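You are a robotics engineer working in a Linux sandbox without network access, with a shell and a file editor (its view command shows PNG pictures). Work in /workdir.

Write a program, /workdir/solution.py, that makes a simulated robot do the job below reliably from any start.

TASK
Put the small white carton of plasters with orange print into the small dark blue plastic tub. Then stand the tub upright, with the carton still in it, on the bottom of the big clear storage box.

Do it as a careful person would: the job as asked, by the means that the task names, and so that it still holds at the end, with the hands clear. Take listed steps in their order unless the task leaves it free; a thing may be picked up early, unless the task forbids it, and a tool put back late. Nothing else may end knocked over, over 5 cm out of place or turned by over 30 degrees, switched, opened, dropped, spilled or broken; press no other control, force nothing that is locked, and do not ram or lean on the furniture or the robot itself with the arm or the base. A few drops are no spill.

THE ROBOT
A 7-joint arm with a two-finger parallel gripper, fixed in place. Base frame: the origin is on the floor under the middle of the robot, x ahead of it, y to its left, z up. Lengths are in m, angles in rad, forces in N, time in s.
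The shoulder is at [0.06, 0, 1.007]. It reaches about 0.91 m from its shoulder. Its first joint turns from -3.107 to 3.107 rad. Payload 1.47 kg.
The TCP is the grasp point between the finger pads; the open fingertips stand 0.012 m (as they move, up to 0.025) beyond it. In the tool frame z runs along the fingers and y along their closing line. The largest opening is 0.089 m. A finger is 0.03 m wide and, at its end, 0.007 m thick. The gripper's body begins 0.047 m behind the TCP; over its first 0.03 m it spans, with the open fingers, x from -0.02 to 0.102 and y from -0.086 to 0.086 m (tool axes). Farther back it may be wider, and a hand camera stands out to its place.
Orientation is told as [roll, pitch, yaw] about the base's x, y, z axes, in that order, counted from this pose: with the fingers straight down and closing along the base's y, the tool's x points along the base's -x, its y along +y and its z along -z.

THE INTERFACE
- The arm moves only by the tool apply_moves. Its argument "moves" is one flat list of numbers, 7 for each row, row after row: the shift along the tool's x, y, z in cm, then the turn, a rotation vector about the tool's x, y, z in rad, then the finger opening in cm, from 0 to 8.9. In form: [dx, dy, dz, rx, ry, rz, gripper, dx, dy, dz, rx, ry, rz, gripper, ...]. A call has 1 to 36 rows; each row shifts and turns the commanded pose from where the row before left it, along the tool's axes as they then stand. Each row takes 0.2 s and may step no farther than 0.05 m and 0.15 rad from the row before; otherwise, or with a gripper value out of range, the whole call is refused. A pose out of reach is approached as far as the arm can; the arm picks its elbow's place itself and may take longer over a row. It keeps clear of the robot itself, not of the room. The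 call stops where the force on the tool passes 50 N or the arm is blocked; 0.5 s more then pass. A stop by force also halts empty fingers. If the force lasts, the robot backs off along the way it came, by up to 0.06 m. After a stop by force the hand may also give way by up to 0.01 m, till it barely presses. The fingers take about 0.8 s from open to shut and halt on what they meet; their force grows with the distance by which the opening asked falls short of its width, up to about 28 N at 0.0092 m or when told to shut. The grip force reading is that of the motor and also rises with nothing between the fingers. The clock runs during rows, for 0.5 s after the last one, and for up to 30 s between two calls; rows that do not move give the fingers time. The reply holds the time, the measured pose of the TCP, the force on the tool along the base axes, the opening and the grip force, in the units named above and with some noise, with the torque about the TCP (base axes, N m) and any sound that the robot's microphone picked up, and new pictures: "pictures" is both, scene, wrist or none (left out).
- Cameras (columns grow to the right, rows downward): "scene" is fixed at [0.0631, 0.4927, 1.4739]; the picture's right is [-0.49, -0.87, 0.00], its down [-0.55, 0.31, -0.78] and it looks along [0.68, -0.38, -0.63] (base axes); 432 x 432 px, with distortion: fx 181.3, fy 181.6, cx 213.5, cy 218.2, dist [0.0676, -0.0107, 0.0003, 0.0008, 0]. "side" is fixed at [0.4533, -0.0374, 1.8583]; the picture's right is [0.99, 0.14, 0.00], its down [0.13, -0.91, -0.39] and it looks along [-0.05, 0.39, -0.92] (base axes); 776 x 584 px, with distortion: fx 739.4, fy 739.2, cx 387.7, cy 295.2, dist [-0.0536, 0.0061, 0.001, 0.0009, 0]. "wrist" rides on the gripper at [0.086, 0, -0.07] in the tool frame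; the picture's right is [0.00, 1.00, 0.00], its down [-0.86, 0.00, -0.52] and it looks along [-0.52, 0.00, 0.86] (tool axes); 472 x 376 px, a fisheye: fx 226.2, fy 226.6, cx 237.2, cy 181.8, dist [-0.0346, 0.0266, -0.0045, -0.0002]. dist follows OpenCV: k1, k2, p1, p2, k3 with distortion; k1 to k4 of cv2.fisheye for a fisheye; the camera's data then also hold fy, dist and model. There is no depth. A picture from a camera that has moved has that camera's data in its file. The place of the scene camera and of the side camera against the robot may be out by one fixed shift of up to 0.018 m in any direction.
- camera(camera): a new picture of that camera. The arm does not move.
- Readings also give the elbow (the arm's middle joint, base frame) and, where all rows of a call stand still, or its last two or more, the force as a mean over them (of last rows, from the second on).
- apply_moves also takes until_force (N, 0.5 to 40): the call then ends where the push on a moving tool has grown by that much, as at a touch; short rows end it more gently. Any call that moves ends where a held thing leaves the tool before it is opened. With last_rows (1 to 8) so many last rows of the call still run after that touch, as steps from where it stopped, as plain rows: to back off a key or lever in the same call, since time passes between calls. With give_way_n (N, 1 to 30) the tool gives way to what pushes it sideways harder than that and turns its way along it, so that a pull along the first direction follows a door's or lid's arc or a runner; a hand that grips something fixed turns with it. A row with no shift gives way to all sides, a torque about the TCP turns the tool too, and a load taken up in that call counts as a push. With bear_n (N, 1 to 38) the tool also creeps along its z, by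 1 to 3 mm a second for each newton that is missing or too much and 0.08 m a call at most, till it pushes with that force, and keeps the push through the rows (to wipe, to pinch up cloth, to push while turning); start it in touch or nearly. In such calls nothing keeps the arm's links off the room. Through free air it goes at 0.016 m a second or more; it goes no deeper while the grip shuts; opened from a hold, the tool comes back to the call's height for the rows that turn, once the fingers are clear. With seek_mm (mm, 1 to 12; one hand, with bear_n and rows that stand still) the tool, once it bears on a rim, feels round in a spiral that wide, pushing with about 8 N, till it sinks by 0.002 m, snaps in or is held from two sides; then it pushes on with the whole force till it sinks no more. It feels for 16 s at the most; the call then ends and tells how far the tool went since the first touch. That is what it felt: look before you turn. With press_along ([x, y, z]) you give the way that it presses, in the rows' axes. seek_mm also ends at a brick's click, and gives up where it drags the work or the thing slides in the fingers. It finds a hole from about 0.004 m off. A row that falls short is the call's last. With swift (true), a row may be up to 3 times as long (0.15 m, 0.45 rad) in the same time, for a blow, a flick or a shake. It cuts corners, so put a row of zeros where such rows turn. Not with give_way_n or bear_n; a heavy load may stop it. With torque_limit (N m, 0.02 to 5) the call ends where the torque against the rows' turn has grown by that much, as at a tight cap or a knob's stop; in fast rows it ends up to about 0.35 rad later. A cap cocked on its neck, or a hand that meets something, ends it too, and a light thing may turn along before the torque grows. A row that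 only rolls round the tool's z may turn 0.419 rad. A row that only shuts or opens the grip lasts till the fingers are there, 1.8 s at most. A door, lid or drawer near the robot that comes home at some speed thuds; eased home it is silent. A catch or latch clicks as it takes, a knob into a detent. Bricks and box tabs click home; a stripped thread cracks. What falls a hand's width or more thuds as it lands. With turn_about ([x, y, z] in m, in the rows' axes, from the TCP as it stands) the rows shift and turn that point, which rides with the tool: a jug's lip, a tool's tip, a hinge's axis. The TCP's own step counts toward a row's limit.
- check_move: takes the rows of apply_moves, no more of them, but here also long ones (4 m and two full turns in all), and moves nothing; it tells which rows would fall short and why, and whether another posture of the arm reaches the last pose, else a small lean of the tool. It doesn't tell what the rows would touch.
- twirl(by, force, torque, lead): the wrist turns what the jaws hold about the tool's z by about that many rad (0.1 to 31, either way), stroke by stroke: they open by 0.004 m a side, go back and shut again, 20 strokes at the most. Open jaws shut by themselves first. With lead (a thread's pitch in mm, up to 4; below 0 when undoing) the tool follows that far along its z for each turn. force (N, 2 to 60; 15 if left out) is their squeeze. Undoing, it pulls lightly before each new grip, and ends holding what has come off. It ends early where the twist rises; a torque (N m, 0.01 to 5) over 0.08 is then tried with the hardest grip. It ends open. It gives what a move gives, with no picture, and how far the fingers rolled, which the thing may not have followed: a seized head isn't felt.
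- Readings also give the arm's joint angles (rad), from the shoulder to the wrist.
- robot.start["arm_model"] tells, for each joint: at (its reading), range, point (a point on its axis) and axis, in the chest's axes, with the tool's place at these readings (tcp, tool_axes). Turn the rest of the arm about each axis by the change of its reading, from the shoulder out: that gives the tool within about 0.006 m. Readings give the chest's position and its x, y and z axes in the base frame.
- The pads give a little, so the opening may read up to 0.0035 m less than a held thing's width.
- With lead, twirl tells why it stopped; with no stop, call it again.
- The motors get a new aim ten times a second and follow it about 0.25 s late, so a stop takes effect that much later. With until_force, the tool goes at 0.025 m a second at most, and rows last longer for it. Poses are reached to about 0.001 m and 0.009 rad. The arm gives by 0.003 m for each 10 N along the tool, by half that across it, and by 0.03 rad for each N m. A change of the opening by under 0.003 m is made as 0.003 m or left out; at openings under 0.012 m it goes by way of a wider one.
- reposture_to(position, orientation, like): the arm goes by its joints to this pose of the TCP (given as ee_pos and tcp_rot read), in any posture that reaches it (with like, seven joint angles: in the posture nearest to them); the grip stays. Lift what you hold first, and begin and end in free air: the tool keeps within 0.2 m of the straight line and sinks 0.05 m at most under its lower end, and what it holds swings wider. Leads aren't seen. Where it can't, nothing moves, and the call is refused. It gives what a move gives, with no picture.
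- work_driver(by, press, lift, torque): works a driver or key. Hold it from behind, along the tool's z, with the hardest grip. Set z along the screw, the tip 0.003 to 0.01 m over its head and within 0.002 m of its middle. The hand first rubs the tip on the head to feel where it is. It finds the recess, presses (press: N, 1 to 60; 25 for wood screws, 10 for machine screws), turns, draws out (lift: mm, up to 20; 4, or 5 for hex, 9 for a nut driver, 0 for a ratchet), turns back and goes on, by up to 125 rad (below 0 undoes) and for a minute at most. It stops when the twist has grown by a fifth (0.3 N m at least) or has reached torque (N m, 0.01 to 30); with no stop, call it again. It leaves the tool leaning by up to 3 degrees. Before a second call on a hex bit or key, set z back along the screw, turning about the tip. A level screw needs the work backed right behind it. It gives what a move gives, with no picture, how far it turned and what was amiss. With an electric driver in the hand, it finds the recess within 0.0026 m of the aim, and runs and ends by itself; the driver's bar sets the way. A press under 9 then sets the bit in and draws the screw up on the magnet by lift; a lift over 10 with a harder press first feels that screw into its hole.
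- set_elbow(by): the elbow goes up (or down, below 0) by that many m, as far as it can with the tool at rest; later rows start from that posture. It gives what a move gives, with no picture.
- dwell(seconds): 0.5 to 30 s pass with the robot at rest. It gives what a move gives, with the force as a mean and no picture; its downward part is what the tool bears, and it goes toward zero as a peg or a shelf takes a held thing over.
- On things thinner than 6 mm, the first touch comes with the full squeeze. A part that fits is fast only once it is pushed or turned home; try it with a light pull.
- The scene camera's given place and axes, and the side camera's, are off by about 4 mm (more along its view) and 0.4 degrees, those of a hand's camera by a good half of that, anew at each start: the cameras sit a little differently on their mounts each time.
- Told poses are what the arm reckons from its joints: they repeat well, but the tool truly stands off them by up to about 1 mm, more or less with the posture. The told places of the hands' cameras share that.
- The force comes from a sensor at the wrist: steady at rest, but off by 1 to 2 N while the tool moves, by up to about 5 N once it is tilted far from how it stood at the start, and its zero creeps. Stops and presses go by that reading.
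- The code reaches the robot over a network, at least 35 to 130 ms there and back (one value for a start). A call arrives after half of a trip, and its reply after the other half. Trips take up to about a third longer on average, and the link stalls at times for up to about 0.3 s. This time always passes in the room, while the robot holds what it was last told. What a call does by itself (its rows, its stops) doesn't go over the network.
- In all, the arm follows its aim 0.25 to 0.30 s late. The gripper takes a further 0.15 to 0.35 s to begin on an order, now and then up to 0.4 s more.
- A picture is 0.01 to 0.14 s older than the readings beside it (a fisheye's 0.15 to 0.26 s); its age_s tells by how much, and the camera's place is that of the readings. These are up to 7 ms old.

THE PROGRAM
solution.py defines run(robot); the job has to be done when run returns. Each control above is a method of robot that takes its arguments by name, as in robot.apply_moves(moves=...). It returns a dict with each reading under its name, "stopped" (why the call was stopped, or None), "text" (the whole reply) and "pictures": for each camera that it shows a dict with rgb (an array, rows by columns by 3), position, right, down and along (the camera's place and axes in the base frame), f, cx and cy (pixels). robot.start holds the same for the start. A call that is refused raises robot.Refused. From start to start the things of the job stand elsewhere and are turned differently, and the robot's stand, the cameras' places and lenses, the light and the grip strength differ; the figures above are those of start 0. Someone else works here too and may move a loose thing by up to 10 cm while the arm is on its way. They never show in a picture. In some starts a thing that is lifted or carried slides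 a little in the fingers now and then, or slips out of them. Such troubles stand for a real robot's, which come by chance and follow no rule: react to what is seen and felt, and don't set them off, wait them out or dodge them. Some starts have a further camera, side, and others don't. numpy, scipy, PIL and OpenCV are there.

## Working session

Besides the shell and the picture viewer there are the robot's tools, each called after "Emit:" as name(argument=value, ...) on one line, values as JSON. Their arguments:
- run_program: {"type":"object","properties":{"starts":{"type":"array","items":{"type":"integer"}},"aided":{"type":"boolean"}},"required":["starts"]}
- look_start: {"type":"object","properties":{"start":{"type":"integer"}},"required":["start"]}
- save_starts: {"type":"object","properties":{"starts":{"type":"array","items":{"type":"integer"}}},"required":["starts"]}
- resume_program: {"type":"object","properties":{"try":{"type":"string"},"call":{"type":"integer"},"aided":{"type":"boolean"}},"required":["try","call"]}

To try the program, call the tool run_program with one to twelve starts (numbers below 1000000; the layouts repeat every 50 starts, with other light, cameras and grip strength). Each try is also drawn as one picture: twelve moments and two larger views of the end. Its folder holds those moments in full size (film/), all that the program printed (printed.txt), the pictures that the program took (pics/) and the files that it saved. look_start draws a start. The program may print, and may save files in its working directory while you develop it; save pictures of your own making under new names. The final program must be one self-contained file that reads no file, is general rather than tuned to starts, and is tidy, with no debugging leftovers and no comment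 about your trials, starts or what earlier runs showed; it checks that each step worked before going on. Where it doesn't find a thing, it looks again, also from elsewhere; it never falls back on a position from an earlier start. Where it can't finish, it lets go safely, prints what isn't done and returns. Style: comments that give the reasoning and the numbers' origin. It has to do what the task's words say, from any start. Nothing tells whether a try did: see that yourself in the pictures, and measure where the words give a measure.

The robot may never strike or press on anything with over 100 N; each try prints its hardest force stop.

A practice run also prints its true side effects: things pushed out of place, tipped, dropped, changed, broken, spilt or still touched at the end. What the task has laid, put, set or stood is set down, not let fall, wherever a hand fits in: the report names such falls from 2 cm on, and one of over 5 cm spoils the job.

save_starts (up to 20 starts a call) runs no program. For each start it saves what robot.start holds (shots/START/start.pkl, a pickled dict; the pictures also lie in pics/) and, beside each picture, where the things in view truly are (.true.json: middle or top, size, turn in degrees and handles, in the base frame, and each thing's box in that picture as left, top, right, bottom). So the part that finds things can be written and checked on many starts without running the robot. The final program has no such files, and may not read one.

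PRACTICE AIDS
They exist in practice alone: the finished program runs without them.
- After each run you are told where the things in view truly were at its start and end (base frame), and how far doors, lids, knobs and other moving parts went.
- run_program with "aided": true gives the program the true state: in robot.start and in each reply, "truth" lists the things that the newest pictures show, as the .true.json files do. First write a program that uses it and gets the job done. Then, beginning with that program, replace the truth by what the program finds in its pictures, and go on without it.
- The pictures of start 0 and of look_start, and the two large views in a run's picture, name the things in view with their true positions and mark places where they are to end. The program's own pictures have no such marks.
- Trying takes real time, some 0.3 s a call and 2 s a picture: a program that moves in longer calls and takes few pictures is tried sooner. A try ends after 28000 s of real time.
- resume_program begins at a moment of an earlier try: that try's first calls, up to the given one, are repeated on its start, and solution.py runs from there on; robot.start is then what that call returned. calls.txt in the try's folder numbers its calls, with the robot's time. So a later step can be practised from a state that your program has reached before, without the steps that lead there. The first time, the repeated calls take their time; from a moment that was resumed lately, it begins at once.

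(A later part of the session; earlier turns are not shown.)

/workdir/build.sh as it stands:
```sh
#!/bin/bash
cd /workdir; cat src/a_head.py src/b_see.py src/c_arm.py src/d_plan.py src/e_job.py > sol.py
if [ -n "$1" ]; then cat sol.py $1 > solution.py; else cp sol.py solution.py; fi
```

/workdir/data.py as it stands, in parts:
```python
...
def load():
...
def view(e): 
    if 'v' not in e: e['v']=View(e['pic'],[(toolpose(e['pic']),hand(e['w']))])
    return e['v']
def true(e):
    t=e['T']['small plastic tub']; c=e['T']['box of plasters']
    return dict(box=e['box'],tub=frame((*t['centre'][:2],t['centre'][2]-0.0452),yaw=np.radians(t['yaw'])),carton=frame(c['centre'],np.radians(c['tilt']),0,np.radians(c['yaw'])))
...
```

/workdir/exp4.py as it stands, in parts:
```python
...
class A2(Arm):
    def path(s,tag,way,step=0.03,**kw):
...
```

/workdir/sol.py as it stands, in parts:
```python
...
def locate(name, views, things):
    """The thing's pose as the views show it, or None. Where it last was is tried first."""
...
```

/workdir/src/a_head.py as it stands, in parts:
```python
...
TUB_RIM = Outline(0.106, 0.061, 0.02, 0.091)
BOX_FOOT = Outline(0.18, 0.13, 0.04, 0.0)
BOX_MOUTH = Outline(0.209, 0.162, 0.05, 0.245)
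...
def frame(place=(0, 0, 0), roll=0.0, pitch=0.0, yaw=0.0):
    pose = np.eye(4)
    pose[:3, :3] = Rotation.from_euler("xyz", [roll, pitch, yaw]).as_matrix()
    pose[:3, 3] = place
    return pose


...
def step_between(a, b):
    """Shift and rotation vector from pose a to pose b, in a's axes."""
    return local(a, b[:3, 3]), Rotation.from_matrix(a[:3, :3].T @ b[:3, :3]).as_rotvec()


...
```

```bash
cd /workdir && sed -i 's/BOX_FOOT = Outline(0.18, 0.13, 0.04, 0.0)/BOX_FOOT = Outline(0.186, 0.131, 0.04, 0.0)/' src/a_head.py && ./build.sh && cat >> data.py <<'E'
def err(name,P,T):
    if P is None: return None
    d=(P[:3,3]-T[:3,3])*1000
    syms=[frame(),frame(yaw=np.pi)]+([frame(roll=np.pi),frame(pitch=np.pi)] if name=='carton' else [])
    a=min(np.linalg.norm(step_between(P@s,T)[1]) for s in syms)
    return np.r_[d,np.degrees(a)]
def fmt(e): return 'none' if e is None else '%4.0f %4.0f %4.0f %4.1f'%tuple(e)
E
cat > v/t9.py <<'E'
import sys,time; sys.path.insert(0,'/workdir')
from data import *
D=load(); runs=sorted({e['run'] for e in D})
for run in runs:
  G={e['tag']:e for e in D if e['run']==run}
  for tags in (('look',),('lookA',),('stand0','stand1'),('lying0','lying1'),('in0','in1'),('before0','before2'),('after0','after2'),('over',)):
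    if not all(t in G for t in tags) or (tags==('over',) and run[-1] not in '67'): continue
    V=[view(G[t]) for t in tags]; T=true(G[tags[-1]]); W={}; out=''
    for n in('box','tub','carton'):
        t=time.time(); P=locate(n,V,W); out+=' | %.2f %s %.0fs'%(locate.last[0],fmt(err(n,locate.last[1],T[n])),time.time()-t)
        if P is not None: W[n]=P
    print('%-13s %-7s'%(run,tags[0]),out,flush=True)
    for t in tags: del G[t]['v']
E
time python v/t9.py
```

```text
006_start6    over     | 0.45  207   29   -0  0.3 2s | 0.71   -3   -2    3  0.3 1s | 0.51  619  112   -2 28.7 14s
006_start7    over     | 0.48   99   33    1  0.2 3s | 0.69   -5    0    2  0.1 1s | 0.54   -6   -2   -4  0.5 14s
007_start106  over     | 0.45  208   33   -2  0.1 4s | 0.71   -2    0    2  0.0 1s | 0.56   -1    1   -8  1.0 12s
007_start107  over     | 0.50  100   25    2  0.5 2s | 0.72   -5   -5    5  0.2 1s | 0.55  278  192    1 93.2 12s
007_start156  over     | 0.49    1   -8    1  1.3 2s | 0.68   -1   -2    2  0.1 1s | 0.52   -2   -2    2  1.2 12s
007_start157  over     | 0.47  105   33   -3  0.1 3s | 0.73   -1    2   -1  0.0 1s | 0.54  636  119   -4 29.1 14s
007_start206  over     | 0.47  100   22    3  0.5 2s | 0.70   -5   -3    3  0.3 1s | 0.54  609 -126  -16 90.8 12s
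007_start207  over     | 0.51    0   -9   -1  1.1 2s | 0.71   -3   -3    4  0.0 1s | 0.55  633 -126  -14 87.5 12s
007_start56   over     | 0.46  209   32   -3  0.1 2s | 0.70   -4    2    1  0.1 1s | 0.52  305  193   -2 90.2 12s
007_start57   over     | 0.52  102   28   -0  0.3 2s | 0.71   -4   -3    4  0.0 1s | 0.53  633 -109  -18 82.9 12s
008_start0    lookA    | 0.32   97   33    3  1.0 2s | 0.70   -6   -5   -1  0.4 1s | 0.66   -1   -5  -10  0.7 2s
008_start0    before0  | 0.33    0  -10   -5  0.1 3s | 0.65   -4   -4   -5  0.1 1s | 0.67    1   -4   -8  0.6 2s
008_start0    after0   | 0.31   -0   -7   -5  0.5 3s | 0.62   -4   -4   -4  1.3 1s | 0.60    0   -4   -7  1.2 2s
008_start1    lookA    | 0.46   52   43    5  1.2 2s | 0.78   -4   -1    4  0.3 1s | 0.59    1    1   -6  0.4 12s
008_start1    before0  | 0.43    1    1   -0  0.3 3s | 0.65   -4   -1    1  0.6 1s | 0.62    2    1   -4  0.4 2s
008_start1    after0   | 0.40    1   17    1  0.2 3s | 0.65   -2   -1   -0  0.2 1s | 0.66    2    0   -4  2.2 2s
008_start2    lookA    | 0.52    2   -6   -1  0.2 3s | 0.66   -4    2    3  1.0 1s | 0.56    4   -0   -9  0.2 12s
008_start2    before0  | 0.38    2   -5   -1  0.3 3s | 0.70   -3   -0    0  0.1 1s | 0.63    3    1   -4  1.0 2s
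008_start2    after0   | 0.36    3   19   -2  0.6 3s | 0.66   -3    0    0  0.3 1s | 0.65    2    2   -5  0.5 2s
008_start4    lookA    | 0.54  103   11   -6  0.8 2s | 0.63   -9   -2    4  0.2 1s | 0.54  154 -106    0 36.2 11s
008_start4    before0  | 0.40    1   -4   -5  0.5 3s | 0.67   -3   -2   -2  0.2 1s | 0.67    2    0   -7  2.4 2s
008_start4    after0   | 0.38    2   -4   -4  0.8 3s | 0.66   -3   -2   -2  0.2 1s | 0.65    3    0   -7  2.7 2s
009_start1    look     | 0.45   51   43    5  1.2 2s | 0.77   -4   -1    3  0.6 1s | 0.61  494 -252  -13 104.4 6s
009_start1    stand0   | 0.53   52   18    1  0.2 3s | 0.68   -2   -3    1  2.2 1s | 0.57   -4   20   -7 24.3 17s
009_start1    lying0   | 0.40    1   -2   -1  0.5 3s | 0.41   -5   -3    2  2.0 1s | 0.64    1    0   -1  0.9 4s
009_start2    look     | 0.52    2   -6   -1  0.3 2s | 0.65   -4    1    5  0.8 1s | 0.55  337  196  -37 90.1 11s
009_start2    stand0   | 0.45   51   10    4  0.6 3s | 0.66   -0    1   -0  0.3 1s | 0.69    1    2   -6  2.3 3s
009_start2    lying0   | 0.26   55    9   -6  0.8 3s | 0.66   -2    5   -4  2.0 1s | 0.62    1    2   -7  1.1 4s
010_start12   look     | 0.52   53   -6   -2  0.0 3s | 0.63   -8   -1    6  0.4 1s | 0.59    2   -1  -10  1.8 12s
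010_start12   stand0   | 0.45    1   -6   -2  0.6 3s | 0.65   -2   -1   -0  0.2 1s | 0.71    1    2   -9  2.5 2s
010_start12   lying0   | 0.21   49  -59   -1 89.3 3s | 0.63    1   -2   -2  0.3 1s | 0.53  341 -263  788 89.0 18s
010_start2    look     | 0.52    2   -6   -2  0.5 2s | 0.66   -4    1    4  0.8 1s | 0.62    4   -1   -8  1.1 1s
010_start2    stand0   | 0.41    1   -5   -1  0.2 3s | 0.64   -1    0   -0  0.0 1s | 0.72    1    2   -8  2.1 2s
010_start2    lying0   | 0.32   -0   -4   -1  0.1 3s | 0.60   -1    1   -2  0.5 1s | 0.70    3    3  -13 10.0 4s
010_start2    in0      | 0.40    0   -4   -2  0.1 3s | 0.60   -1   -0    1  0.1 1s | 0.65    1    0   -3  1.1 2s
real	7m8.543s
user	7m5.494s
sys	0m3.207s
```

```bash
cd /workdir && ls && cat build.sh && cat src/a_head.py src/b_see.py
```

```text
build.sh
data.py
dev.py
dev5.py
dev5a.py
dev5b.py
devlib.py
exp1.py
exp2.py
exp3.py
exp4.py
geo.py
mont.py
pics
runs
shots
show.py
sol.py
solution.py
src
start0
summ.py
t_plan.py
tab.py
v
#!/bin/bash
cd /workdir; cat src/a_head.py src/b_see.py src/c_arm.py src/d_plan.py src/e_job.py > sol.py
if [ -n "$1" ]; then cat sol.py $1 > solution.py; else cp sol.py solution.py; fi
"""Put the carton of plasters into the blue tub, then stand the tub in the clear storage box.

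The wrist camera finds the three things by fitting their shapes to its pictures. The tub stands
under the box's overhanging rim, so every grasp and path is chosen by the room that a model of
the hand has there. The job goes in rounds: look, see which step is still open, do that step. A
thing that has slipped or was moved is thus simply found and taken again in the next round.

Lengths are in m, angles in rad, forces in N. A pose is a 4 x 4 matrix in the base frame.
"""
from collections import namedtuple
from itertools import groupby, product

import cv2
import numpy as np
from scipy.spatial.transform import Rotation

# Half length, half width, corner radius and height of a level outline, measured on the things.
Outline = namedtuple("Outline", "a b r z")
TUB_FOOT = Outline(0.096, 0.053, 0.015, 0.0)
TUB_RIM = Outline(0.106, 0.061, 0.02, 0.091)
BOX_FOOT = Outline(0.186, 0.131, 0.04, 0.0)
BOX_MOUTH = Outline(0.209, 0.162, 0.05, 0.245)
BOX_RIM = Outline(0.225, 0.177, 0.06, 0.245)
BOX_LIP = BOX_RIM._replace(z=0.222)
CARTON = np.array([0.036, 0.013, 0.0525])   # half width, half thickness, half length
WALL = 0.003                                # of the tub and the box, floors included
TABLE = 0.76                                # height of the table top

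WIDE_OPEN = 0.089
CEILING = TABLE + 0.45      # from here a hanging tub is well over the box and its lid
ROOMY = 0.025   # room wanted on the way: what a load may slide or tilt, and the camera's error
TIGHT = 0.005   # least room allowed: the wrist camera is off by up to 3 mm, the arm by 1 mm
UP = np.array([0.0, 0.0, 1.0])


class Setback(Exception):
    """A step did not go as planned; the next round looks again."""


# ---------------------------------------------------------------------------------- geometry

def frame(place=(0, 0, 0), roll=0.0, pitch=0.0, yaw=0.0):
    pose = np.eye(4)
    pose[:3, :3] = Rotation.from_euler("xyz", [roll, pitch, yaw]).as_matrix()
    pose[:3, 3] = place
    return pose


def tool(place, roll=0.0, pitch=0.0, yaw=0.0):
    """The hand's pose for angles counted, as the robot does, from fingers straight down."""
    return frame(place, roll, pitch, yaw) @ frame(pitch=np.pi)


def shifted(pose, by):
    pose = pose.copy()
    pose[:3, 3] += by
    return pose


def backed(pose, by):
    return shifted(pose, -by * pose[:3, 2])


def placed(pose, points):
    """Points of a frame in the base frame; pose may be a stack of poses."""
    return points @ np.swapaxes(pose[..., :3, :3], -1, -2) + pose[..., None, :3, 3]


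def local(pose, points):
    return (points - pose[:3, 3]) @ pose[:3, :3]


def step_between(a, b):
    """Shift and rotation vector from pose a to pose b, in a's axes."""
    return local(a, b[:3, 3]), Rotation.from_matrix(a[:3, :3].T @ b[:3, :3]).as_rotvec()


def apart(a, b, lever=0.2):
    """How far two poses differ, a turn counting as its arc at the end of the lever."""
    shift, turn = step_between(a, b)
    return max(np.linalg.norm(shift), lever * np.linalg.norm(turn))


def blend(a, b, share):
    shift, turn = step_between(a, b)
    part = frame(share * shift)
    part[:3, :3] = Rotation.from_rotvec(share * turn).as_matrix()
    return a @ part


def line(a, b):
    """Poses from a to b, close enough that no wall fits between two of them."""
    return [blend(a, b, share) for share in np.linspace(0, 1, int(apart(a, b) / 0.015) + 2)]


def lean(pose):
    """Angle between the fingers and straight down."""
    return np.arccos(np.clip(-pose[2, 2], -1, 1))


def beyond(points, outline):
    """Level distance of points from an outline, negative inside it."""
    over = np.abs(points[..., :2]) - [outline.a - outline.r, outline.b - outline.r]
    outside = np.linalg.norm(np.maximum(over, 0), axis=-1)
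    return outside + np.minimum(over.max(axis=-1), 0) - outline.r


def ring(outline, count):
    """Points round an outline, counter-clockwise, and its outward normals there."""
    corner = np.array([outline.a, outline.b]) - outline.r
    angle = np.linspace(0, 2 * np.pi, 720, endpoint=False) + np.pi / 720
    normal = np.c_[np.cos(angle), np.sin(angle)]
    dense = np.sign(normal) * corner + outline.r * normal
    dense = np.vstack([dense, dense[:1]])
    run = np.r_[0, np.cumsum(np.linalg.norm(np.diff(dense, axis=0), axis=1))]
    at = np.linspace(0, run[-1], count, endpoint=False)
    angle = np.interp(at, run[:-1], angle)
    points = np.c_[np.interp(at, run, dense[:, 0]), np.interp(at, run, dense[:, 1]),
                   np.full(count, outline.z)]
    return points, np.c_[np.cos(angle), np.sin(angle), np.zeros(count)]


def wall(low, high, count, levels):
    return np.linspace(ring(low, count)[0], ring(high, count)[0], levels).reshape(-1, 3)


def block(low, high):
    """Points, about 1 cm apart, that fill a cuboid."""
    ticks = [np.linspace(lo, hi, int((hi - lo) / 0.01) + 2) for lo, hi in zip(low, high)]
    return np.array(list(product(*ticks)))


def inner(outline):
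    return outline._replace(a=outline.a - WALL, b=outline.b - WALL)


# The things as obstacles. The box's open latches stand out from its ends at the lip's height.
SURFACE = {
    "carton": block(-CARTON, CARTON),
    "tub": wall(inner(TUB_FOOT), inner(TUB_RIM), 70, 10),
    "box": np.vstack([wall(BOX_FOOT, BOX_MOUTH, 130, 24), wall(BOX_RIM, BOX_LIP, 170, 3),
                      block((-0.27, -0.07, 0.19), (-0.23, 0.07, 0.235)),
                      block((0.23, -0.07, 0.19), (0.27, 0.07, 0.235))]),
}
# The things as loads: lowest and highest corner of a cuboid round each.
BULK = {
    "carton": np.array([[-CARTON, CARTON]]),
    "tub": np.array([[(-TUB_RIM.a, -TUB_RIM.b, 0), (TUB_RIM.a, TUB_RIM.b, TUB_RIM.z)]]),
}


def hand(opening):
    """The hand as cuboids in the tool frame, measured on pictures of it.

    Each finger hangs on a 55 mm link, so its tip advances as it shuts, and the link's knuckle
    swings with it.
    """
    pad = opening / 2
    swing = np.arcsin((pad - 0.009) / 0.055)
    tip = 0.055 * np.cos(swing) - 0.03
    knuckle_y = 0.035 + 0.054 * np.sin(swing + 0.515)
    knuckle_z = 0.054 * np.cos(swing + 0.515) - 0.085
    finger = np.array([[(-0.015, pad, tip - 0.015), (0.015, pad + 0.008, tip)],
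                       [(-0.015, pad, tip - 0.04), (0.015, pad + 0.012, tip - 0.015)],
                       [(-0.015, pad, tip - 0.055), (0.015, pad + 0.022, tip - 0.04)],
                       [(-0.02, pad, -0.07), (0.02, pad + 0.036, tip - 0.055)],
                       [(-0.02, pad, -0.095), (0.02, knuckle_y, knuckle_z)]])
    rest = [[(-0.038, -0.049, -0.15), (0.038, 0.049, -0.047)],      # body
            [(-0.065, -0.018, -0.117), (-0.038, 0.018, -0.08)],     # socket on its back
            [(-0.04, -0.055, -0.22), (0.04, 0.04, -0.15)],          # flange with its plug
            [(-0.06, -0.06, -0.33), (0.06, 0.06, -0.22)],           # wrist
            [(0.04, -0.02, -0.125), (0.115, 0.02, -0.06)]]          # camera
    return np.vstack([finger, np.sort(finger * (1, -1, 1), axis=1), rest])


def gap(pose, cuboids, cloud):
    """Distance from cuboids that ride on a pose to the nearest point, counted up to 4 cm."""
    points = local(pose, cloud)
    low, high = cuboids[:, 0], cuboids[:, 1]
    near = ((points > low.min(axis=0) - 0.04) & (points < high.max(axis=0) + 0.04)).all(axis=1)
    over = np.maximum(low - points[near, None], points[near, None] - high)
    outside = np.linalg.norm(np.maximum(over, 0), axis=-1)
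    return (outside + np.minimum(over.max(axis=-1), 0)).min(initial=0.04)


def height(pose, cuboids):
    """Height of the cuboids' lowest corner over the table."""
    return (cuboids * pose[2, :3]).min(axis=1).sum(axis=1).min() + pose[2, 3] - TABLE


# ------------------------------------------------------------------------------------- seeing

class View:
    """A picture of the wrist camera, prepared for fitting shapes to it."""

    BINS = 16   # of edge directions

    def __init__(self, picture, riders):
        """riders: (pose, cuboids) of the hand and its load, which hide part of the scene."""
        self.picture = picture
        self.eye = np.asarray(picture["position"], float)
        self.axes = np.array([picture["right"], picture["down"], picture["along"]], float)
        rgb = cv2.GaussianBlur(picture["rgb"].astype(np.float32), (0, 0), 1.0)
        self.valid = self._unhidden(rgb.shape[:2], riders)
        # The brightest things about are white, so they give the exposure and the colour cast.
        rgb /= np.percentile(rgb[self.valid], 98, axis=0).astype(np.float32) + 1
        self.to_edge = self._edge_distances(rgb)
        red, _, blue = np.moveaxis(rgb, 2, 0)
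        self.pale = np.clip((red - 0.3) / 0.25, 0, 1)
        self.dark = np.clip((0.4 - red) / 0.15, 0, 1) * np.clip((blue - red + 0.08) / 0.05, 0, 1)

    def _unhidden(self, shape, riders):
        """The pixels inside the lens's round field whose rays pass all the cuboids."""
        p = self.picture
        u, v = np.meshgrid((np.arange(shape[1]) - p["cx"]) / p["f"],
                           (np.arange(shape[0]) - p["cy"]) / p["fy"])
        angle = np.hypot(u, v)     # to within the lens's 2 % of distortion
        rays = np.dstack([u * np.sinc(angle / np.pi), v * np.sinc(angle / np.pi), np.cos(angle)])
        valid = angle < 1.03
        for pose, cuboids in riders:
            along = np.moveaxis(rays @ self.axes @ pose[:3, :3], 2, 0) + 1e-9
            for corners in cuboids - local(pose, self.eye):
                low, high = corners[:, :, None, None] / along
                enter, leave = np.minimum(low, high).max(axis=0), np.maximum(low, high).min(axis=0)
                valid &= (enter > leave) | (enter < 0)
        return cv2.erode(valid.astype(np.uint8), np.ones((5, 5)), borderValue=0) > 0

    def _edge_distances(self, rgb):
        """For each direction of rising brightness, every pixel's distance to such an edge.

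        Edges count from a slope of about 1 % of white per pixel: over the pictures' grain, and
        under that of the box's ribs seen through its wall.
        """
        dx, dy = (cv2.Sobel(rgb, -1, *order) / 8 for order in ((1, 0), (0, 1)))
        strongest = np.hypot(dx, dy).argmax(axis=2)[..., None]
        dx, dy = (np.take_along_axis(d, strongest, 2)[..., 0] for d in (dx, dy))
        edges = cv2.Canny((dx * 1e4).astype(np.int16), (dy * 1e4).astype(np.int16), 90, 150,
                          L2gradient=True) > 0
        self.edges = edges
        direction = np.arctan2(dy, dx)
        return np.array([cv2.distanceTransform(
            (~edges | (np.cos(direction - angle) < np.cos(0.4))).astype(np.uint8), cv2.DIST_L2, 5)
            for angle in np.arange(self.BINS) * 2 * np.pi / self.BINS])

    def pixels(self, points):
        p = self.picture
        seen = (points - self.eye) @ self.axes.T
        aside = np.hypot(seen[..., 0], seen[..., 1]) + 1e-9
        angle = np.arctan2(aside, seen[..., 2])
        radius = angle * np.polyval([*p["dist"][::-1], 1], angle ** 2)
        return seen[..., :2] * (radius / aside)[..., None] * (p["f"], p["fy"]) + (p["cx"], p["cy"])

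    def _index(self, pixels):
        """Rows and columns; what is outside the picture lands on its border, which is invalid."""
        at = np.clip(np.rint(pixels), 0, np.array(self.valid.shape[::-1]) - 1).astype(int)
        return at[..., 1], at[..., 0]

    def shade(self, layer, points):
        """A layer's values at the points, and which of them are in view."""
        at = self._index(self.pixels(points))
        return layer[at], self.valid[at]

    def edge(self, starts, ends, blur, either_way=False):
        """How well, from 0 to 1, an edge of the picture runs along each stroke, brighter to its
        right; blur is the miss in pixels that halves this. Also which strokes are in view."""
        a, b = self.pixels(starts), self.pixels(ends)
        at = self._index((a + b) / 2)
        heading = np.arctan2(b[..., 1] - a[..., 1], b[..., 0] - a[..., 0])
        rising = np.rint(heading / (2 * np.pi) * self.BINS).astype(int) + self.BINS // 4
        miss = self.to_edge[(rising % self.BINS, *at)]
        if either_way:
            miss = np.minimum(miss, self.to_edge[((rising + self.BINS // 2) % self.BINS, *at)])
        return 1 / (1 + (miss / blur) ** 2), self.valid[at]

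    def eye_in(self, poses):
        return np.einsum("ni,nij->nj", self.eye - poses[:, :3, 3], poses[:, :3, :3])


def tally(values, counts):
    """The sum of the values that count, and their number, for each pose."""
    return np.array([(values * counts).sum(axis=1), counts.sum(axis=1)], float)


def silhouette(view, poses, foot, rim, count):
    """Strokes round a tapering container as the view sees it, counter-clockwise: the foot's
    outline where the wall faces the camera, else the rim's."""
    (low, normal), (high, _) = ring(foot, count), ring(rim, count)
    stroke = 0.003 * np.cross(UP, normal)
    facing = ((view.eye_in(poses)[:, None] - high) * np.cross(stroke, high - low)).sum(axis=2) > 0
    points = np.where(facing[..., None], low, high)
    return placed(poses, points - stroke), placed(poses, points + stroke)


def tub_cues(view, poses, blur, detail, things):
    """The tub is darker than all round it, and dark and bluish just inside its rim."""
    outline = view.edge(*silhouette(view, poses, TUB_FOOT, TUB_RIM, 16 * detail), blur)
    inside = ring(TUB_RIM, 8 * detail)[0] * (0.92, 0.86, 1)
    return tally(*outline), tally(*view.shade(view.dark, placed(poses, inside)))


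def box_cues(view, poses, blur, detail, things):
    """The clear box shows by its outline and by six bright ribs, 12 mm wide and 51 mm apart,
    across its floor. What lies behind the dark tub doesn't count."""
    middle, side, y = np.array(list(product(0.0514 * np.arange(-2.5, 3), (-1, 1),
                                            np.linspace(-0.099, 0.099, 2 * detail + 1)[1::2]))).T
    flanks = np.c_[middle + 0.006 * side, y, np.full(len(y), 0.001)]
    stroke = np.outer(side, (0, -0.003, 0))
    ribs = placed(poses, flanks - stroke), placed(poses, flanks + stroke)
    outline = silhouette(view, poses, BOX_FOOT, BOX_RIM, 16 * detail)
    cues = []
    for (starts, ends), either_way in ((outline, True), (ribs, False)):
        match, in_view = view.edge(starts, ends, blur, either_way)
        cues.append(tally(match, in_view * (1 - 0.9 * view.shade(view.dark, starts)[0])))
    return cues


def carton_cues(view, poses, blur, detail, things):
    """The carton shows the edges of the faces turned to the camera, and its top is pale."""
    sides = np.array(list(product((-1, 1), repeat=2)))
    marks, strokes = [], []
    for axis, count in enumerate(np.ceil(CARTON / 0.04 * detail).astype(int)):
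        for at, side in product(np.linspace(-1, 1, 2 * count + 1)[1::2], sides):
            marks.append(np.insert(side.astype(float), axis, at))
            strokes.append(0.003 * np.eye(3)[axis])
    marks, strokes = np.array(marks), np.array(strokes)
    points = marks * CARTON
    eye = view.eye_in(poses)[:, None]
    # An edge between two faces in view is white on white and often faint, so it counts less.
    faces = ((np.abs(marks) == 1) & (eye * marks > CARTON)).sum(axis=2)
    shown = np.array([0, 1, 0.4])[faces]
    if "tub" in things:
        shown *= ~behind_wall(view, things["tub"], placed(poses, points))
    match, in_view = view.edge(placed(poses, points - strokes), placed(poses, points + strokes),
                               blur, True)
    upward = poses[:, 2, :3]
    top = (np.abs(upward) == np.abs(upward).max(axis=1, keepdims=True))[:, None]
    spots = np.array([(0.7, 0.6, 0.7), (-0.7, 0.6, 0.3), (0.3, -0.6, -0.7), (-0.7, -0.6, -0.7),
                      (0.7, -0.6, -0.3), (-0.3, 0.6, 0.7), (0, 0, 0)])
    face = np.where(top, np.sign(upward)[:, None], spots) * CARTON
    return tally(match, in_view * shown), tally(*view.shade(view.pale, placed(poses, face)))


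def behind_wall(view, tub, points):
    """Which points the tub's wall hides: those below its rim whose line of sight changes sides."""
    points, eye = local(tub, points), local(tub, view.eye)
    below = TUB_RIM.z - points[..., 2:]
    at_rim = points + (eye - points) * below / (eye[2] - points[..., 2:])
    return (below[..., 0] > 0) & ((beyond(points, TUB_RIM) < 0) != (beyond(at_rim, TUB_RIM) < 0))


def resting(roll=0.0, pitch=0.0, raised=0.0):
    """The carton, turned so, with its lowest corner that far over the table."""
    pose = frame(roll=roll, pitch=pitch)
    return shifted(pose, (TABLE + raised + np.abs(pose[2, :3]) @ CARTON) * UP)


# rests: how the thing may lie, likeliest first. grid: the search's step, which it can still pull
# in. fair: the least score that counts as found. sure: a score that ends the search.
Shape = namedtuple("Shape", "cues rests grid fair sure")
SHAPES = {
    "box": Shape(box_cues, [frame(TABLE * UP)], (0.012, 0.1), 0.2, 0.3),
    "tub": Shape(tub_cues, [frame(TABLE * UP)], (0.015, 0.15), 0.4, 0.5),
    "carton": Shape(carton_cues,
                    [resting(), resting(np.pi / 2, raised=0.004), resting(pitch=np.pi / 2),
                     resting(np.pi / 2, raised=0.025), resting(0.5), resting(-0.5), resting(1.05),
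                     resting(-1.05)], (0.01, 0.2), 0.45, 0.6),
}


def score(name, views, poses, things, blur=1.5, detail=4):
    """How well each pose explains the views, from 0 to 1: the product of its two cues.

    A few misses are added to each cue, so that a pose mostly out of view cannot score well.
    """
    (hits, counts), (more_hits, more_counts) = sum(
        np.array(SHAPES[name].cues(view, poses, blur, detail, things)) for view in views)
    return hits / (counts + detail) * more_hits / (more_counts + detail / 4)


def nudged(pose, changes):
    """The pose changed by each row: a shift, and a rotation vector about its own origin."""
    poses = np.tile(pose, (len(changes), 1, 1))
    poses[:, :3, 3] += changes[:, :3]
    poses[:, :3, :3] = Rotation.from_rotvec(changes[:, 3:]).as_matrix() @ pose[:3, :3]
    return poses


def refine(name, views, pose, things, spread):
    """The best (score, pose) near a pose: draw changes, and close in on the best of them."""
    draw = np.random.default_rng(0)
    mean, scatter = np.zeros(6), np.diag(np.square(spread))
    for blur in np.geomspace(4, 1.5, 8):
        changes = draw.multivariate_normal(mean, scatter, 120)
        best = changes[np.argsort(score(name, views, nudged(pose, changes), things, blur))[-15:]]
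        mean, scatter = best.mean(axis=0), 0.3 * scatter + 0.9 * np.cov(best.T)
    poses = nudged(pose, mean[None])
    return score(name, views, poses, things)[0], poses[0]


def candidates(name, views, rest, things):
    """The likeliest few distinct poses on a grid over the table that the first view shows."""
    step, turn = SHAPES[name].grid
    ticks = np.arange(-0.36, 0.36, step)
    x, y, _ = views[0].eye
    changes = np.zeros((len(ticks) ** 2, 6))
    changes[:, :2] = np.array(list(product(x + 0.2 + ticks, y + ticks)))
    poses = []
    for yaw in np.arange(0, np.pi, turn):
        changes[:, 5] = yaw
        grid = nudged(rest, changes)
        poses.extend(grid[np.argsort(score(name, views[:1], grid, things, 4, 1))[-100:]])
    poses, picked = np.array(poses), []
    for pose in poses[np.argsort(-score(name, views, poses, things, 3, 2))[:100]]:
        if len(picked) < 5 and all(apart(pose, other, 0.05) > 0.025 for other in picked):
            picked.append(pose)
    return picked


LEVEL = (0.008, 0.008, 0.002, 0, 0, 0.07)       # spreads for a thing that rests as supposed,
TILTED = (0.004, 0.004, 0.006, 0.13, 0.13, 0.05)    # and for one that may be propped up


def locate(name, views, things):
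    """The thing's pose as the views show it, or None. Where it last was is tried first."""
    shape, best = SHAPES[name], (0, None)
    for rest in [None] * (name in things) + shape.rests:
        for seed in [things[name]] if rest is None else candidates(name, views, rest, things):
            fit = refine(name, views, seed, things, LEVEL)
            if name != "box" and len(views) > 1:
                # More freedom always fits a little better, so a tilt has to earn a tenth more.
                merit, pose = refine(name, views, fit[1], things, TILTED)
                fit = (merit, pose) if merit > 1.1 * fit[0] else fit
            best = max(best, fit, key=lambda pair: pair[0])
        if best[0] > shape.sure:
            break
    locate.last = best
    return best[1] if best[0] > shape.fair else None
```

```bash
cd /workdir && cat src/c_arm.py src/d_plan.py
```

```text
# ------------------------------------------------------------------------------------ the arm

class Arm:
    def __init__(self, robot):
        self.robot = robot
        self.reading = robot.start
        self.opening = robot.start["width"]     # as last asked
        self.shoulder = np.add(robot.start["chest position"], robot.start["arm_model"]["point"][1])

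    @property
    def pose(self):
        return tool(self.reading["ee_pos"], *self.reading["tcp_rot"])

    def holds(self):
        """Whether something keeps the fingers from shutting as far as they were asked to."""
        return self.reading["width"] > self.opening + 0.001

    def drawn_in(self, pose):
        """The pose, moved level toward the shoulder till it is 1 cm inside the arm's reach.

        By the arm's model, joint 6 lies 0.247 behind the TCP and 0.076 beside the tool's axis,
        and at most 0.649 from the shoulder.
        """
        inward = (self.shoulder - pose[:3, 3]) * (1, 1, 0)
        for share in np.arange(0, 1, 0.004):
            x, y, z = local(backed(shifted(pose, share * inward), 0.247), self.shoulder)
            if np.hypot(np.hypot(x, y) - 0.076, z) < 0.639:
                break
        return shifted(pose, share * inward)

    def swing(self, a, b):
        """Poses from a to b, the other way round if the short way passes the end of joint 7.

        That end is where the camera lies right under the forearm, or 0.5 rad further with the
        elbow's help. The forearm comes from about 0.3 m over the shoulder.
        """
        way = line(a, b)
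        x, y, _ = np.transpose([local(pose, self.shoulder + 0.3 * UP) for pose in way])
        if np.abs(np.diff((0.5 - np.arctan2(y, x)) % (2 * np.pi))).max() < np.pi:
            return way
        halfway = blend(a, b, 0.5) @ frame(yaw=np.pi)
        return line(a, halfway) + line(halfway, b)

    def _rows(self, poses):
        steps = [step_between(a, b) for a, b in zip(poses, poses[1:])]
        return [float(value) for shift, turn in steps
                for value in (*shift * 100, *turn, self.opening * 100)]

    def reaches(self, way):
        """Whether the arm can follow these poses from where it stands."""
        keep = np.unique(np.linspace(0, len(way) - 1, 30).round().astype(int))
        reply = self.robot.check_move(moves=self._rows([self.pose] + [way[i] for i in keep]))
        return "fall short" not in reply["text"]

    def _follow(self, way, stride, **stops):
        """Follow the poses in rows no longer than stride; the first and last three are shorter,
        so that a standing carton isn't jolted. Returns why the call was stopped, if it was."""
        way = [self.pose] + list(way)
        run = np.cumsum([0] + [apart(a, b) + 1e-9 for a, b in zip(way, way[1:])])
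        count = np.arange(1, int(run[-1] / stride) + 5)
        pace = np.minimum(np.minimum(count, count[::-1]), 4)
        marks = np.interp(np.cumsum(pace) / pace.sum() * run[-1], run, np.arange(len(way)))
        legs = np.minimum(marks.astype(int), len(way) - 2)
        rows = self._rows(way[:1] + [blend(way[i], way[i + 1], mark - i)
                                     for i, mark in zip(legs, marks)])
        for first in range(0, len(rows), 36 * 7):
            self.reading = self.robot.apply_moves(moves=rows[first:first + 36 * 7],
                                                  pictures="none", **stops)
            if self.reading["stopped"]:
                break
        return self.reading["stopped"]

    def go(self, way, stride=0.022):
        stopped = self._follow(way, stride)
        if stopped or apart(self.pose, way[-1]) > 0.01:
            raise Setback(stopped or "the arm fell short of its aim")

    def feel(self, way, force, stride=0.005):
        """Follow the poses slowly. Returns whether a touch of that force ended the move."""
        stopped = self._follow(way, stride, until_force=force)
        if stopped and "as was asked" not in stopped:
            raise Setback(stopped)
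        return bool(stopped)

    def grip(self, opening):
        self.opening = opening
        self.reading = self.robot.apply_moves(moves=[0, 0, 0, 0, 0, 0, opening * 100],
                                              pictures="none")

    def unfold(self, place):
        """Go to a place high over the table in a posture with the elbow up and out of the way.

        Joint 7 is at its end when the camera lies right under the forearm; an elbow swung a
        little to the left keeps it off that end all through the job.
        """
        rise = shifted(self.pose, max(place[2] - self.pose[2, 3], 0) * UP)
        self._follow([rise], 0.03)
        bearing = np.arctan2(place[1] - self.shoulder[1], place[0] - self.shoulder[0])
        like = [bearing + 0.3, -0.5, -0.3, 1.9, -0.1, 1.7, max(bearing - 3.0, -3.0)]
        self.reading = self.robot.reposture_to(position=[float(value) for value in place],
                                               orientation=[0, 0, 0],
                                               like=[float(value) for value in like])


# ----------------------------------------------------------------------------------- planning

class Space:
    """The room that the hand has among the things, empty or with a load (name, pose in hand)."""

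    def __init__(self, arm, things, opening, load=None):
        self.arm, self.hand, self.load = arm, hand(opening), load
        # A carried tub takes the carton along, so then only the box is in the way.
        carried = ("carton", load[0]) if load else ()
        self.cloud = np.vstack([placed(pose, SURFACE[name]) for name, pose in things.items()
                                if name not in carried])

    def room(self, pose):
        """The least gap to anything, counted up to ROOMY."""
        room = min(ROOMY, gap(pose, self.hand, self.cloud))
        if self.load:
            room = min(room, gap(pose @ self.load[1], BULK[self.load[0]], self.cloud))
        return room

    def free(self, pose):
        """Whether there is room all round, also over the masks, which lie up to 5 cm high."""
        lowest = height(pose, self.hand)
        if self.load:
            lowest = min(lowest, height(pose @ self.load[1], BULK[self.load[0]]))
        return lowest > 0.06 and self.room(pose) >= ROOMY

    def climb(self, pose):
        """One step up, and a little aside if that gives more room."""
        steps = [(x, y, 0.0125) for x, y in product((0, -0.005, 0.005), repeat=2)]
        return max((self.arm.drawn_in(shifted(pose, step)) for step in steps), key=self.room)

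    def route(self, start, end):
        """Climb from both ends, dodging what overhangs, till the line between them is free.

        Returns the way to above the end, and the way down from there.
        """
        up, down = [start], [end]
        while not all(map(self.free, across := self.arm.swing(up[-1], down[-1]))):
            lower = min(up, down, key=lambda side: side[-1][2, 3])
            if lower[-1][2, 3] > CEILING:
                raise Setback("there is no free way for the hand")
            lower.append(self.climb(lower[-1]))
        return up[:-1] + across, down[::-1]


# pose: the hand in the thing's frame. width: what it shuts on. opening: with which it comes.
# cost: how much room, in m, a better hold is worth.
Grasp = namedtuple("Grasp", "pose width opening cost")


def carton_grasps():
    """By either end, from any side, across its thickness or, if it lies flat, its width.

    With the TCP 22 mm in from the end the pads lie fully on it; a hold 16 mm shallower keeps the
    fingertips off the table.
    """
    axes = np.eye(3)
    for across, sign, end, shallow, angle in product((1, 0), (1, -1), (1, -1), (0, 0.016),
                                                     np.radians(np.arange(-60, 61, 15))):
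        y = sign * axes[across]
        z = -end * np.cos(angle) * axes[2] + np.sin(angle) * axes[1 - across]
        pose = frame(end * (CARTON[2] - 0.022) * axes[2] - shallow * z)
        pose[:3, :3] = np.c_[np.cross(y, z), y, z]
        width = 2 * CARTON[across]
        yield Grasp(pose, width, min(width + 0.024, WIDE_OPEN), 0.8 * shallow + 0.1 * width)


def tub_grasps():
    """By a wall, the fingers leaning with it, 14 mm down so that the whole pads bear.

    The nearer the hold is to the tub's middle, the less its weight twists it in the fingers.
    """
    taper = (TUB_RIM.b - TUB_FOOT.b) / TUB_RIM.z
    for side, along, flip, pitch in product(range(4), np.linspace(-0.06, 0.06, 13),
                                            (0, np.pi), (0, -0.25, 0.25)):
        length, out = (TUB_RIM.b, TUB_RIM.a) if side % 2 else (TUB_RIM.a, TUB_RIM.b)
        if abs(along) < length - TUB_RIM.r - 0.015:
            on_wall = frame((along, WALL / 2 + 0.014 * taper - out, TUB_RIM.z - 0.014), taper)
            pose = frame(yaw=side * np.pi / 2) @ on_wall @ tool((0, 0, 0), 0, pitch, flip)
            yield Grasp(pose, WALL, 0.035, 0.15 * (abs(along) + out))


def carton_spots(tub):
    """Where the carton can stand in the tub, in the tub's frame, each with a cost.

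    Best is 4 cm from the middle, on the side away from the robot: that leaves the middle of the
    wall free for the fingers, and the nearer half of it, which is easier to reach.
    """
    best = 0.04 * np.sign(tub[:2, 0] @ tub[:2, 3])
    for x, y, quarter, skew, flip in product((-0.075, -0.04, 0.04, 0.075),
                                             np.linspace(-0.016, 0.016, 5), range(4),
                                             (0, -0.15, 0.15, -0.3, 0.3), (0, np.pi)):
        spot = frame((x, y, WALL + CARTON[2]), flip, 0, quarter * np.pi / 2 + skew)
        if gap(spot, BULK["carton"], SURFACE["tub"]) > 0.012:
            yield spot, 0.15 * abs(x - best) + 0.05 * abs(y) + 0.004 * abs(skew)


def tub_spots(box):
    """Where the tub can stand in the box, lengthwise and at least 3 cm from its walls."""
    for x, y, yaw in product(np.linspace(-0.045, 0.045, 7), (0, -0.015, 0.015, -0.03, 0.03),
                             (0, np.pi)):
        spot = frame((x, y, WALL + 0.001), yaw=yaw)
        yield spot, 0.02 * np.linalg.norm((box @ spot)[:2, 3]) + 0.05 * abs(y)


def awkwardness(pose):
    """The cost of leaning and turning the hand. Past 50 degrees of lean it would meet the masks,
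    and more than 1 rad to the left it gets only the long way round."""
    yaw = 1 - (1 - np.arctan2(-pose[0, 1], pose[1, 1])) % (2 * np.pi)
    return 0.006 * lean(pose) + 0.004 * abs(yaw) if lean(pose) < 0.88 else np.inf


# What each thing goes into, how it can be held and where it can be set down.
Step = namedtuple("Step", "into grasps spots")
STEPS = {"carton": Step("tub", carton_grasps, carton_spots),
         "tub": Step("box", tub_grasps, tub_spots)}
HOVER = 0.07    # how far before a grasp the hand stops to look: the fingertips are then clear
EASED = 0.012   # by how much more than a thing's width the fingers open to let go


def placings(arm, things, name, grasp, spots):
    """Where this grasp can set the thing down, as (cost, spot), cheapest first."""
    space = Space(arm, {other: things[other] for other in things.keys() - {name, "carton"}},
                  grasp.width + EASED)
    found = []
    for spot, cost in spots:
        pose = things[STEPS[name].into] @ spot @ grasp.pose
        cost += awkwardness(pose)
        if cost < np.inf and (room := space.room(pose)) > TIGHT:
            found.append((cost - room, spot))
    return sorted(found, key=lambda option: option[0])


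def plans(arm, things, name):
    """Pairs of a grasp and a spot that leave the hand room at both ends, the best first."""
    takings = []
    for grasp in STEPS[name].grasps():
        pose = things[name] @ grasp.pose
        cost = grasp.cost + awkwardness(pose)
        if cost == np.inf or height(pose, hand(grasp.width)) < 0.003:
            continue
        # The pads are always near the thing itself, so that gap only has to suffice.
        others = Space(arm, {other: things[other] for other in things.keys() - {name}},
                       grasp.opening)
        room = min(map(others.room, line(pose, backed(pose, HOVER))))
        own = gap(grasp.pose, others.hand, SURFACE[name])
        if min(room, own) > TIGHT:
            takings.append((cost - room - min(own, 0.01), grasp))
    spots = list(STEPS[name].spots(things[STEPS[name].into]))
    pairs = [(taking + placing, grasp, spot)
             for taking, grasp in sorted(takings, key=lambda option: option[0])[:8]
             for placing, spot in placings(arm, things, name, grasp, spots)[:3]]
    return [pair[1:] for pair in sorted(pairs, key=lambda option: option[0])]
```

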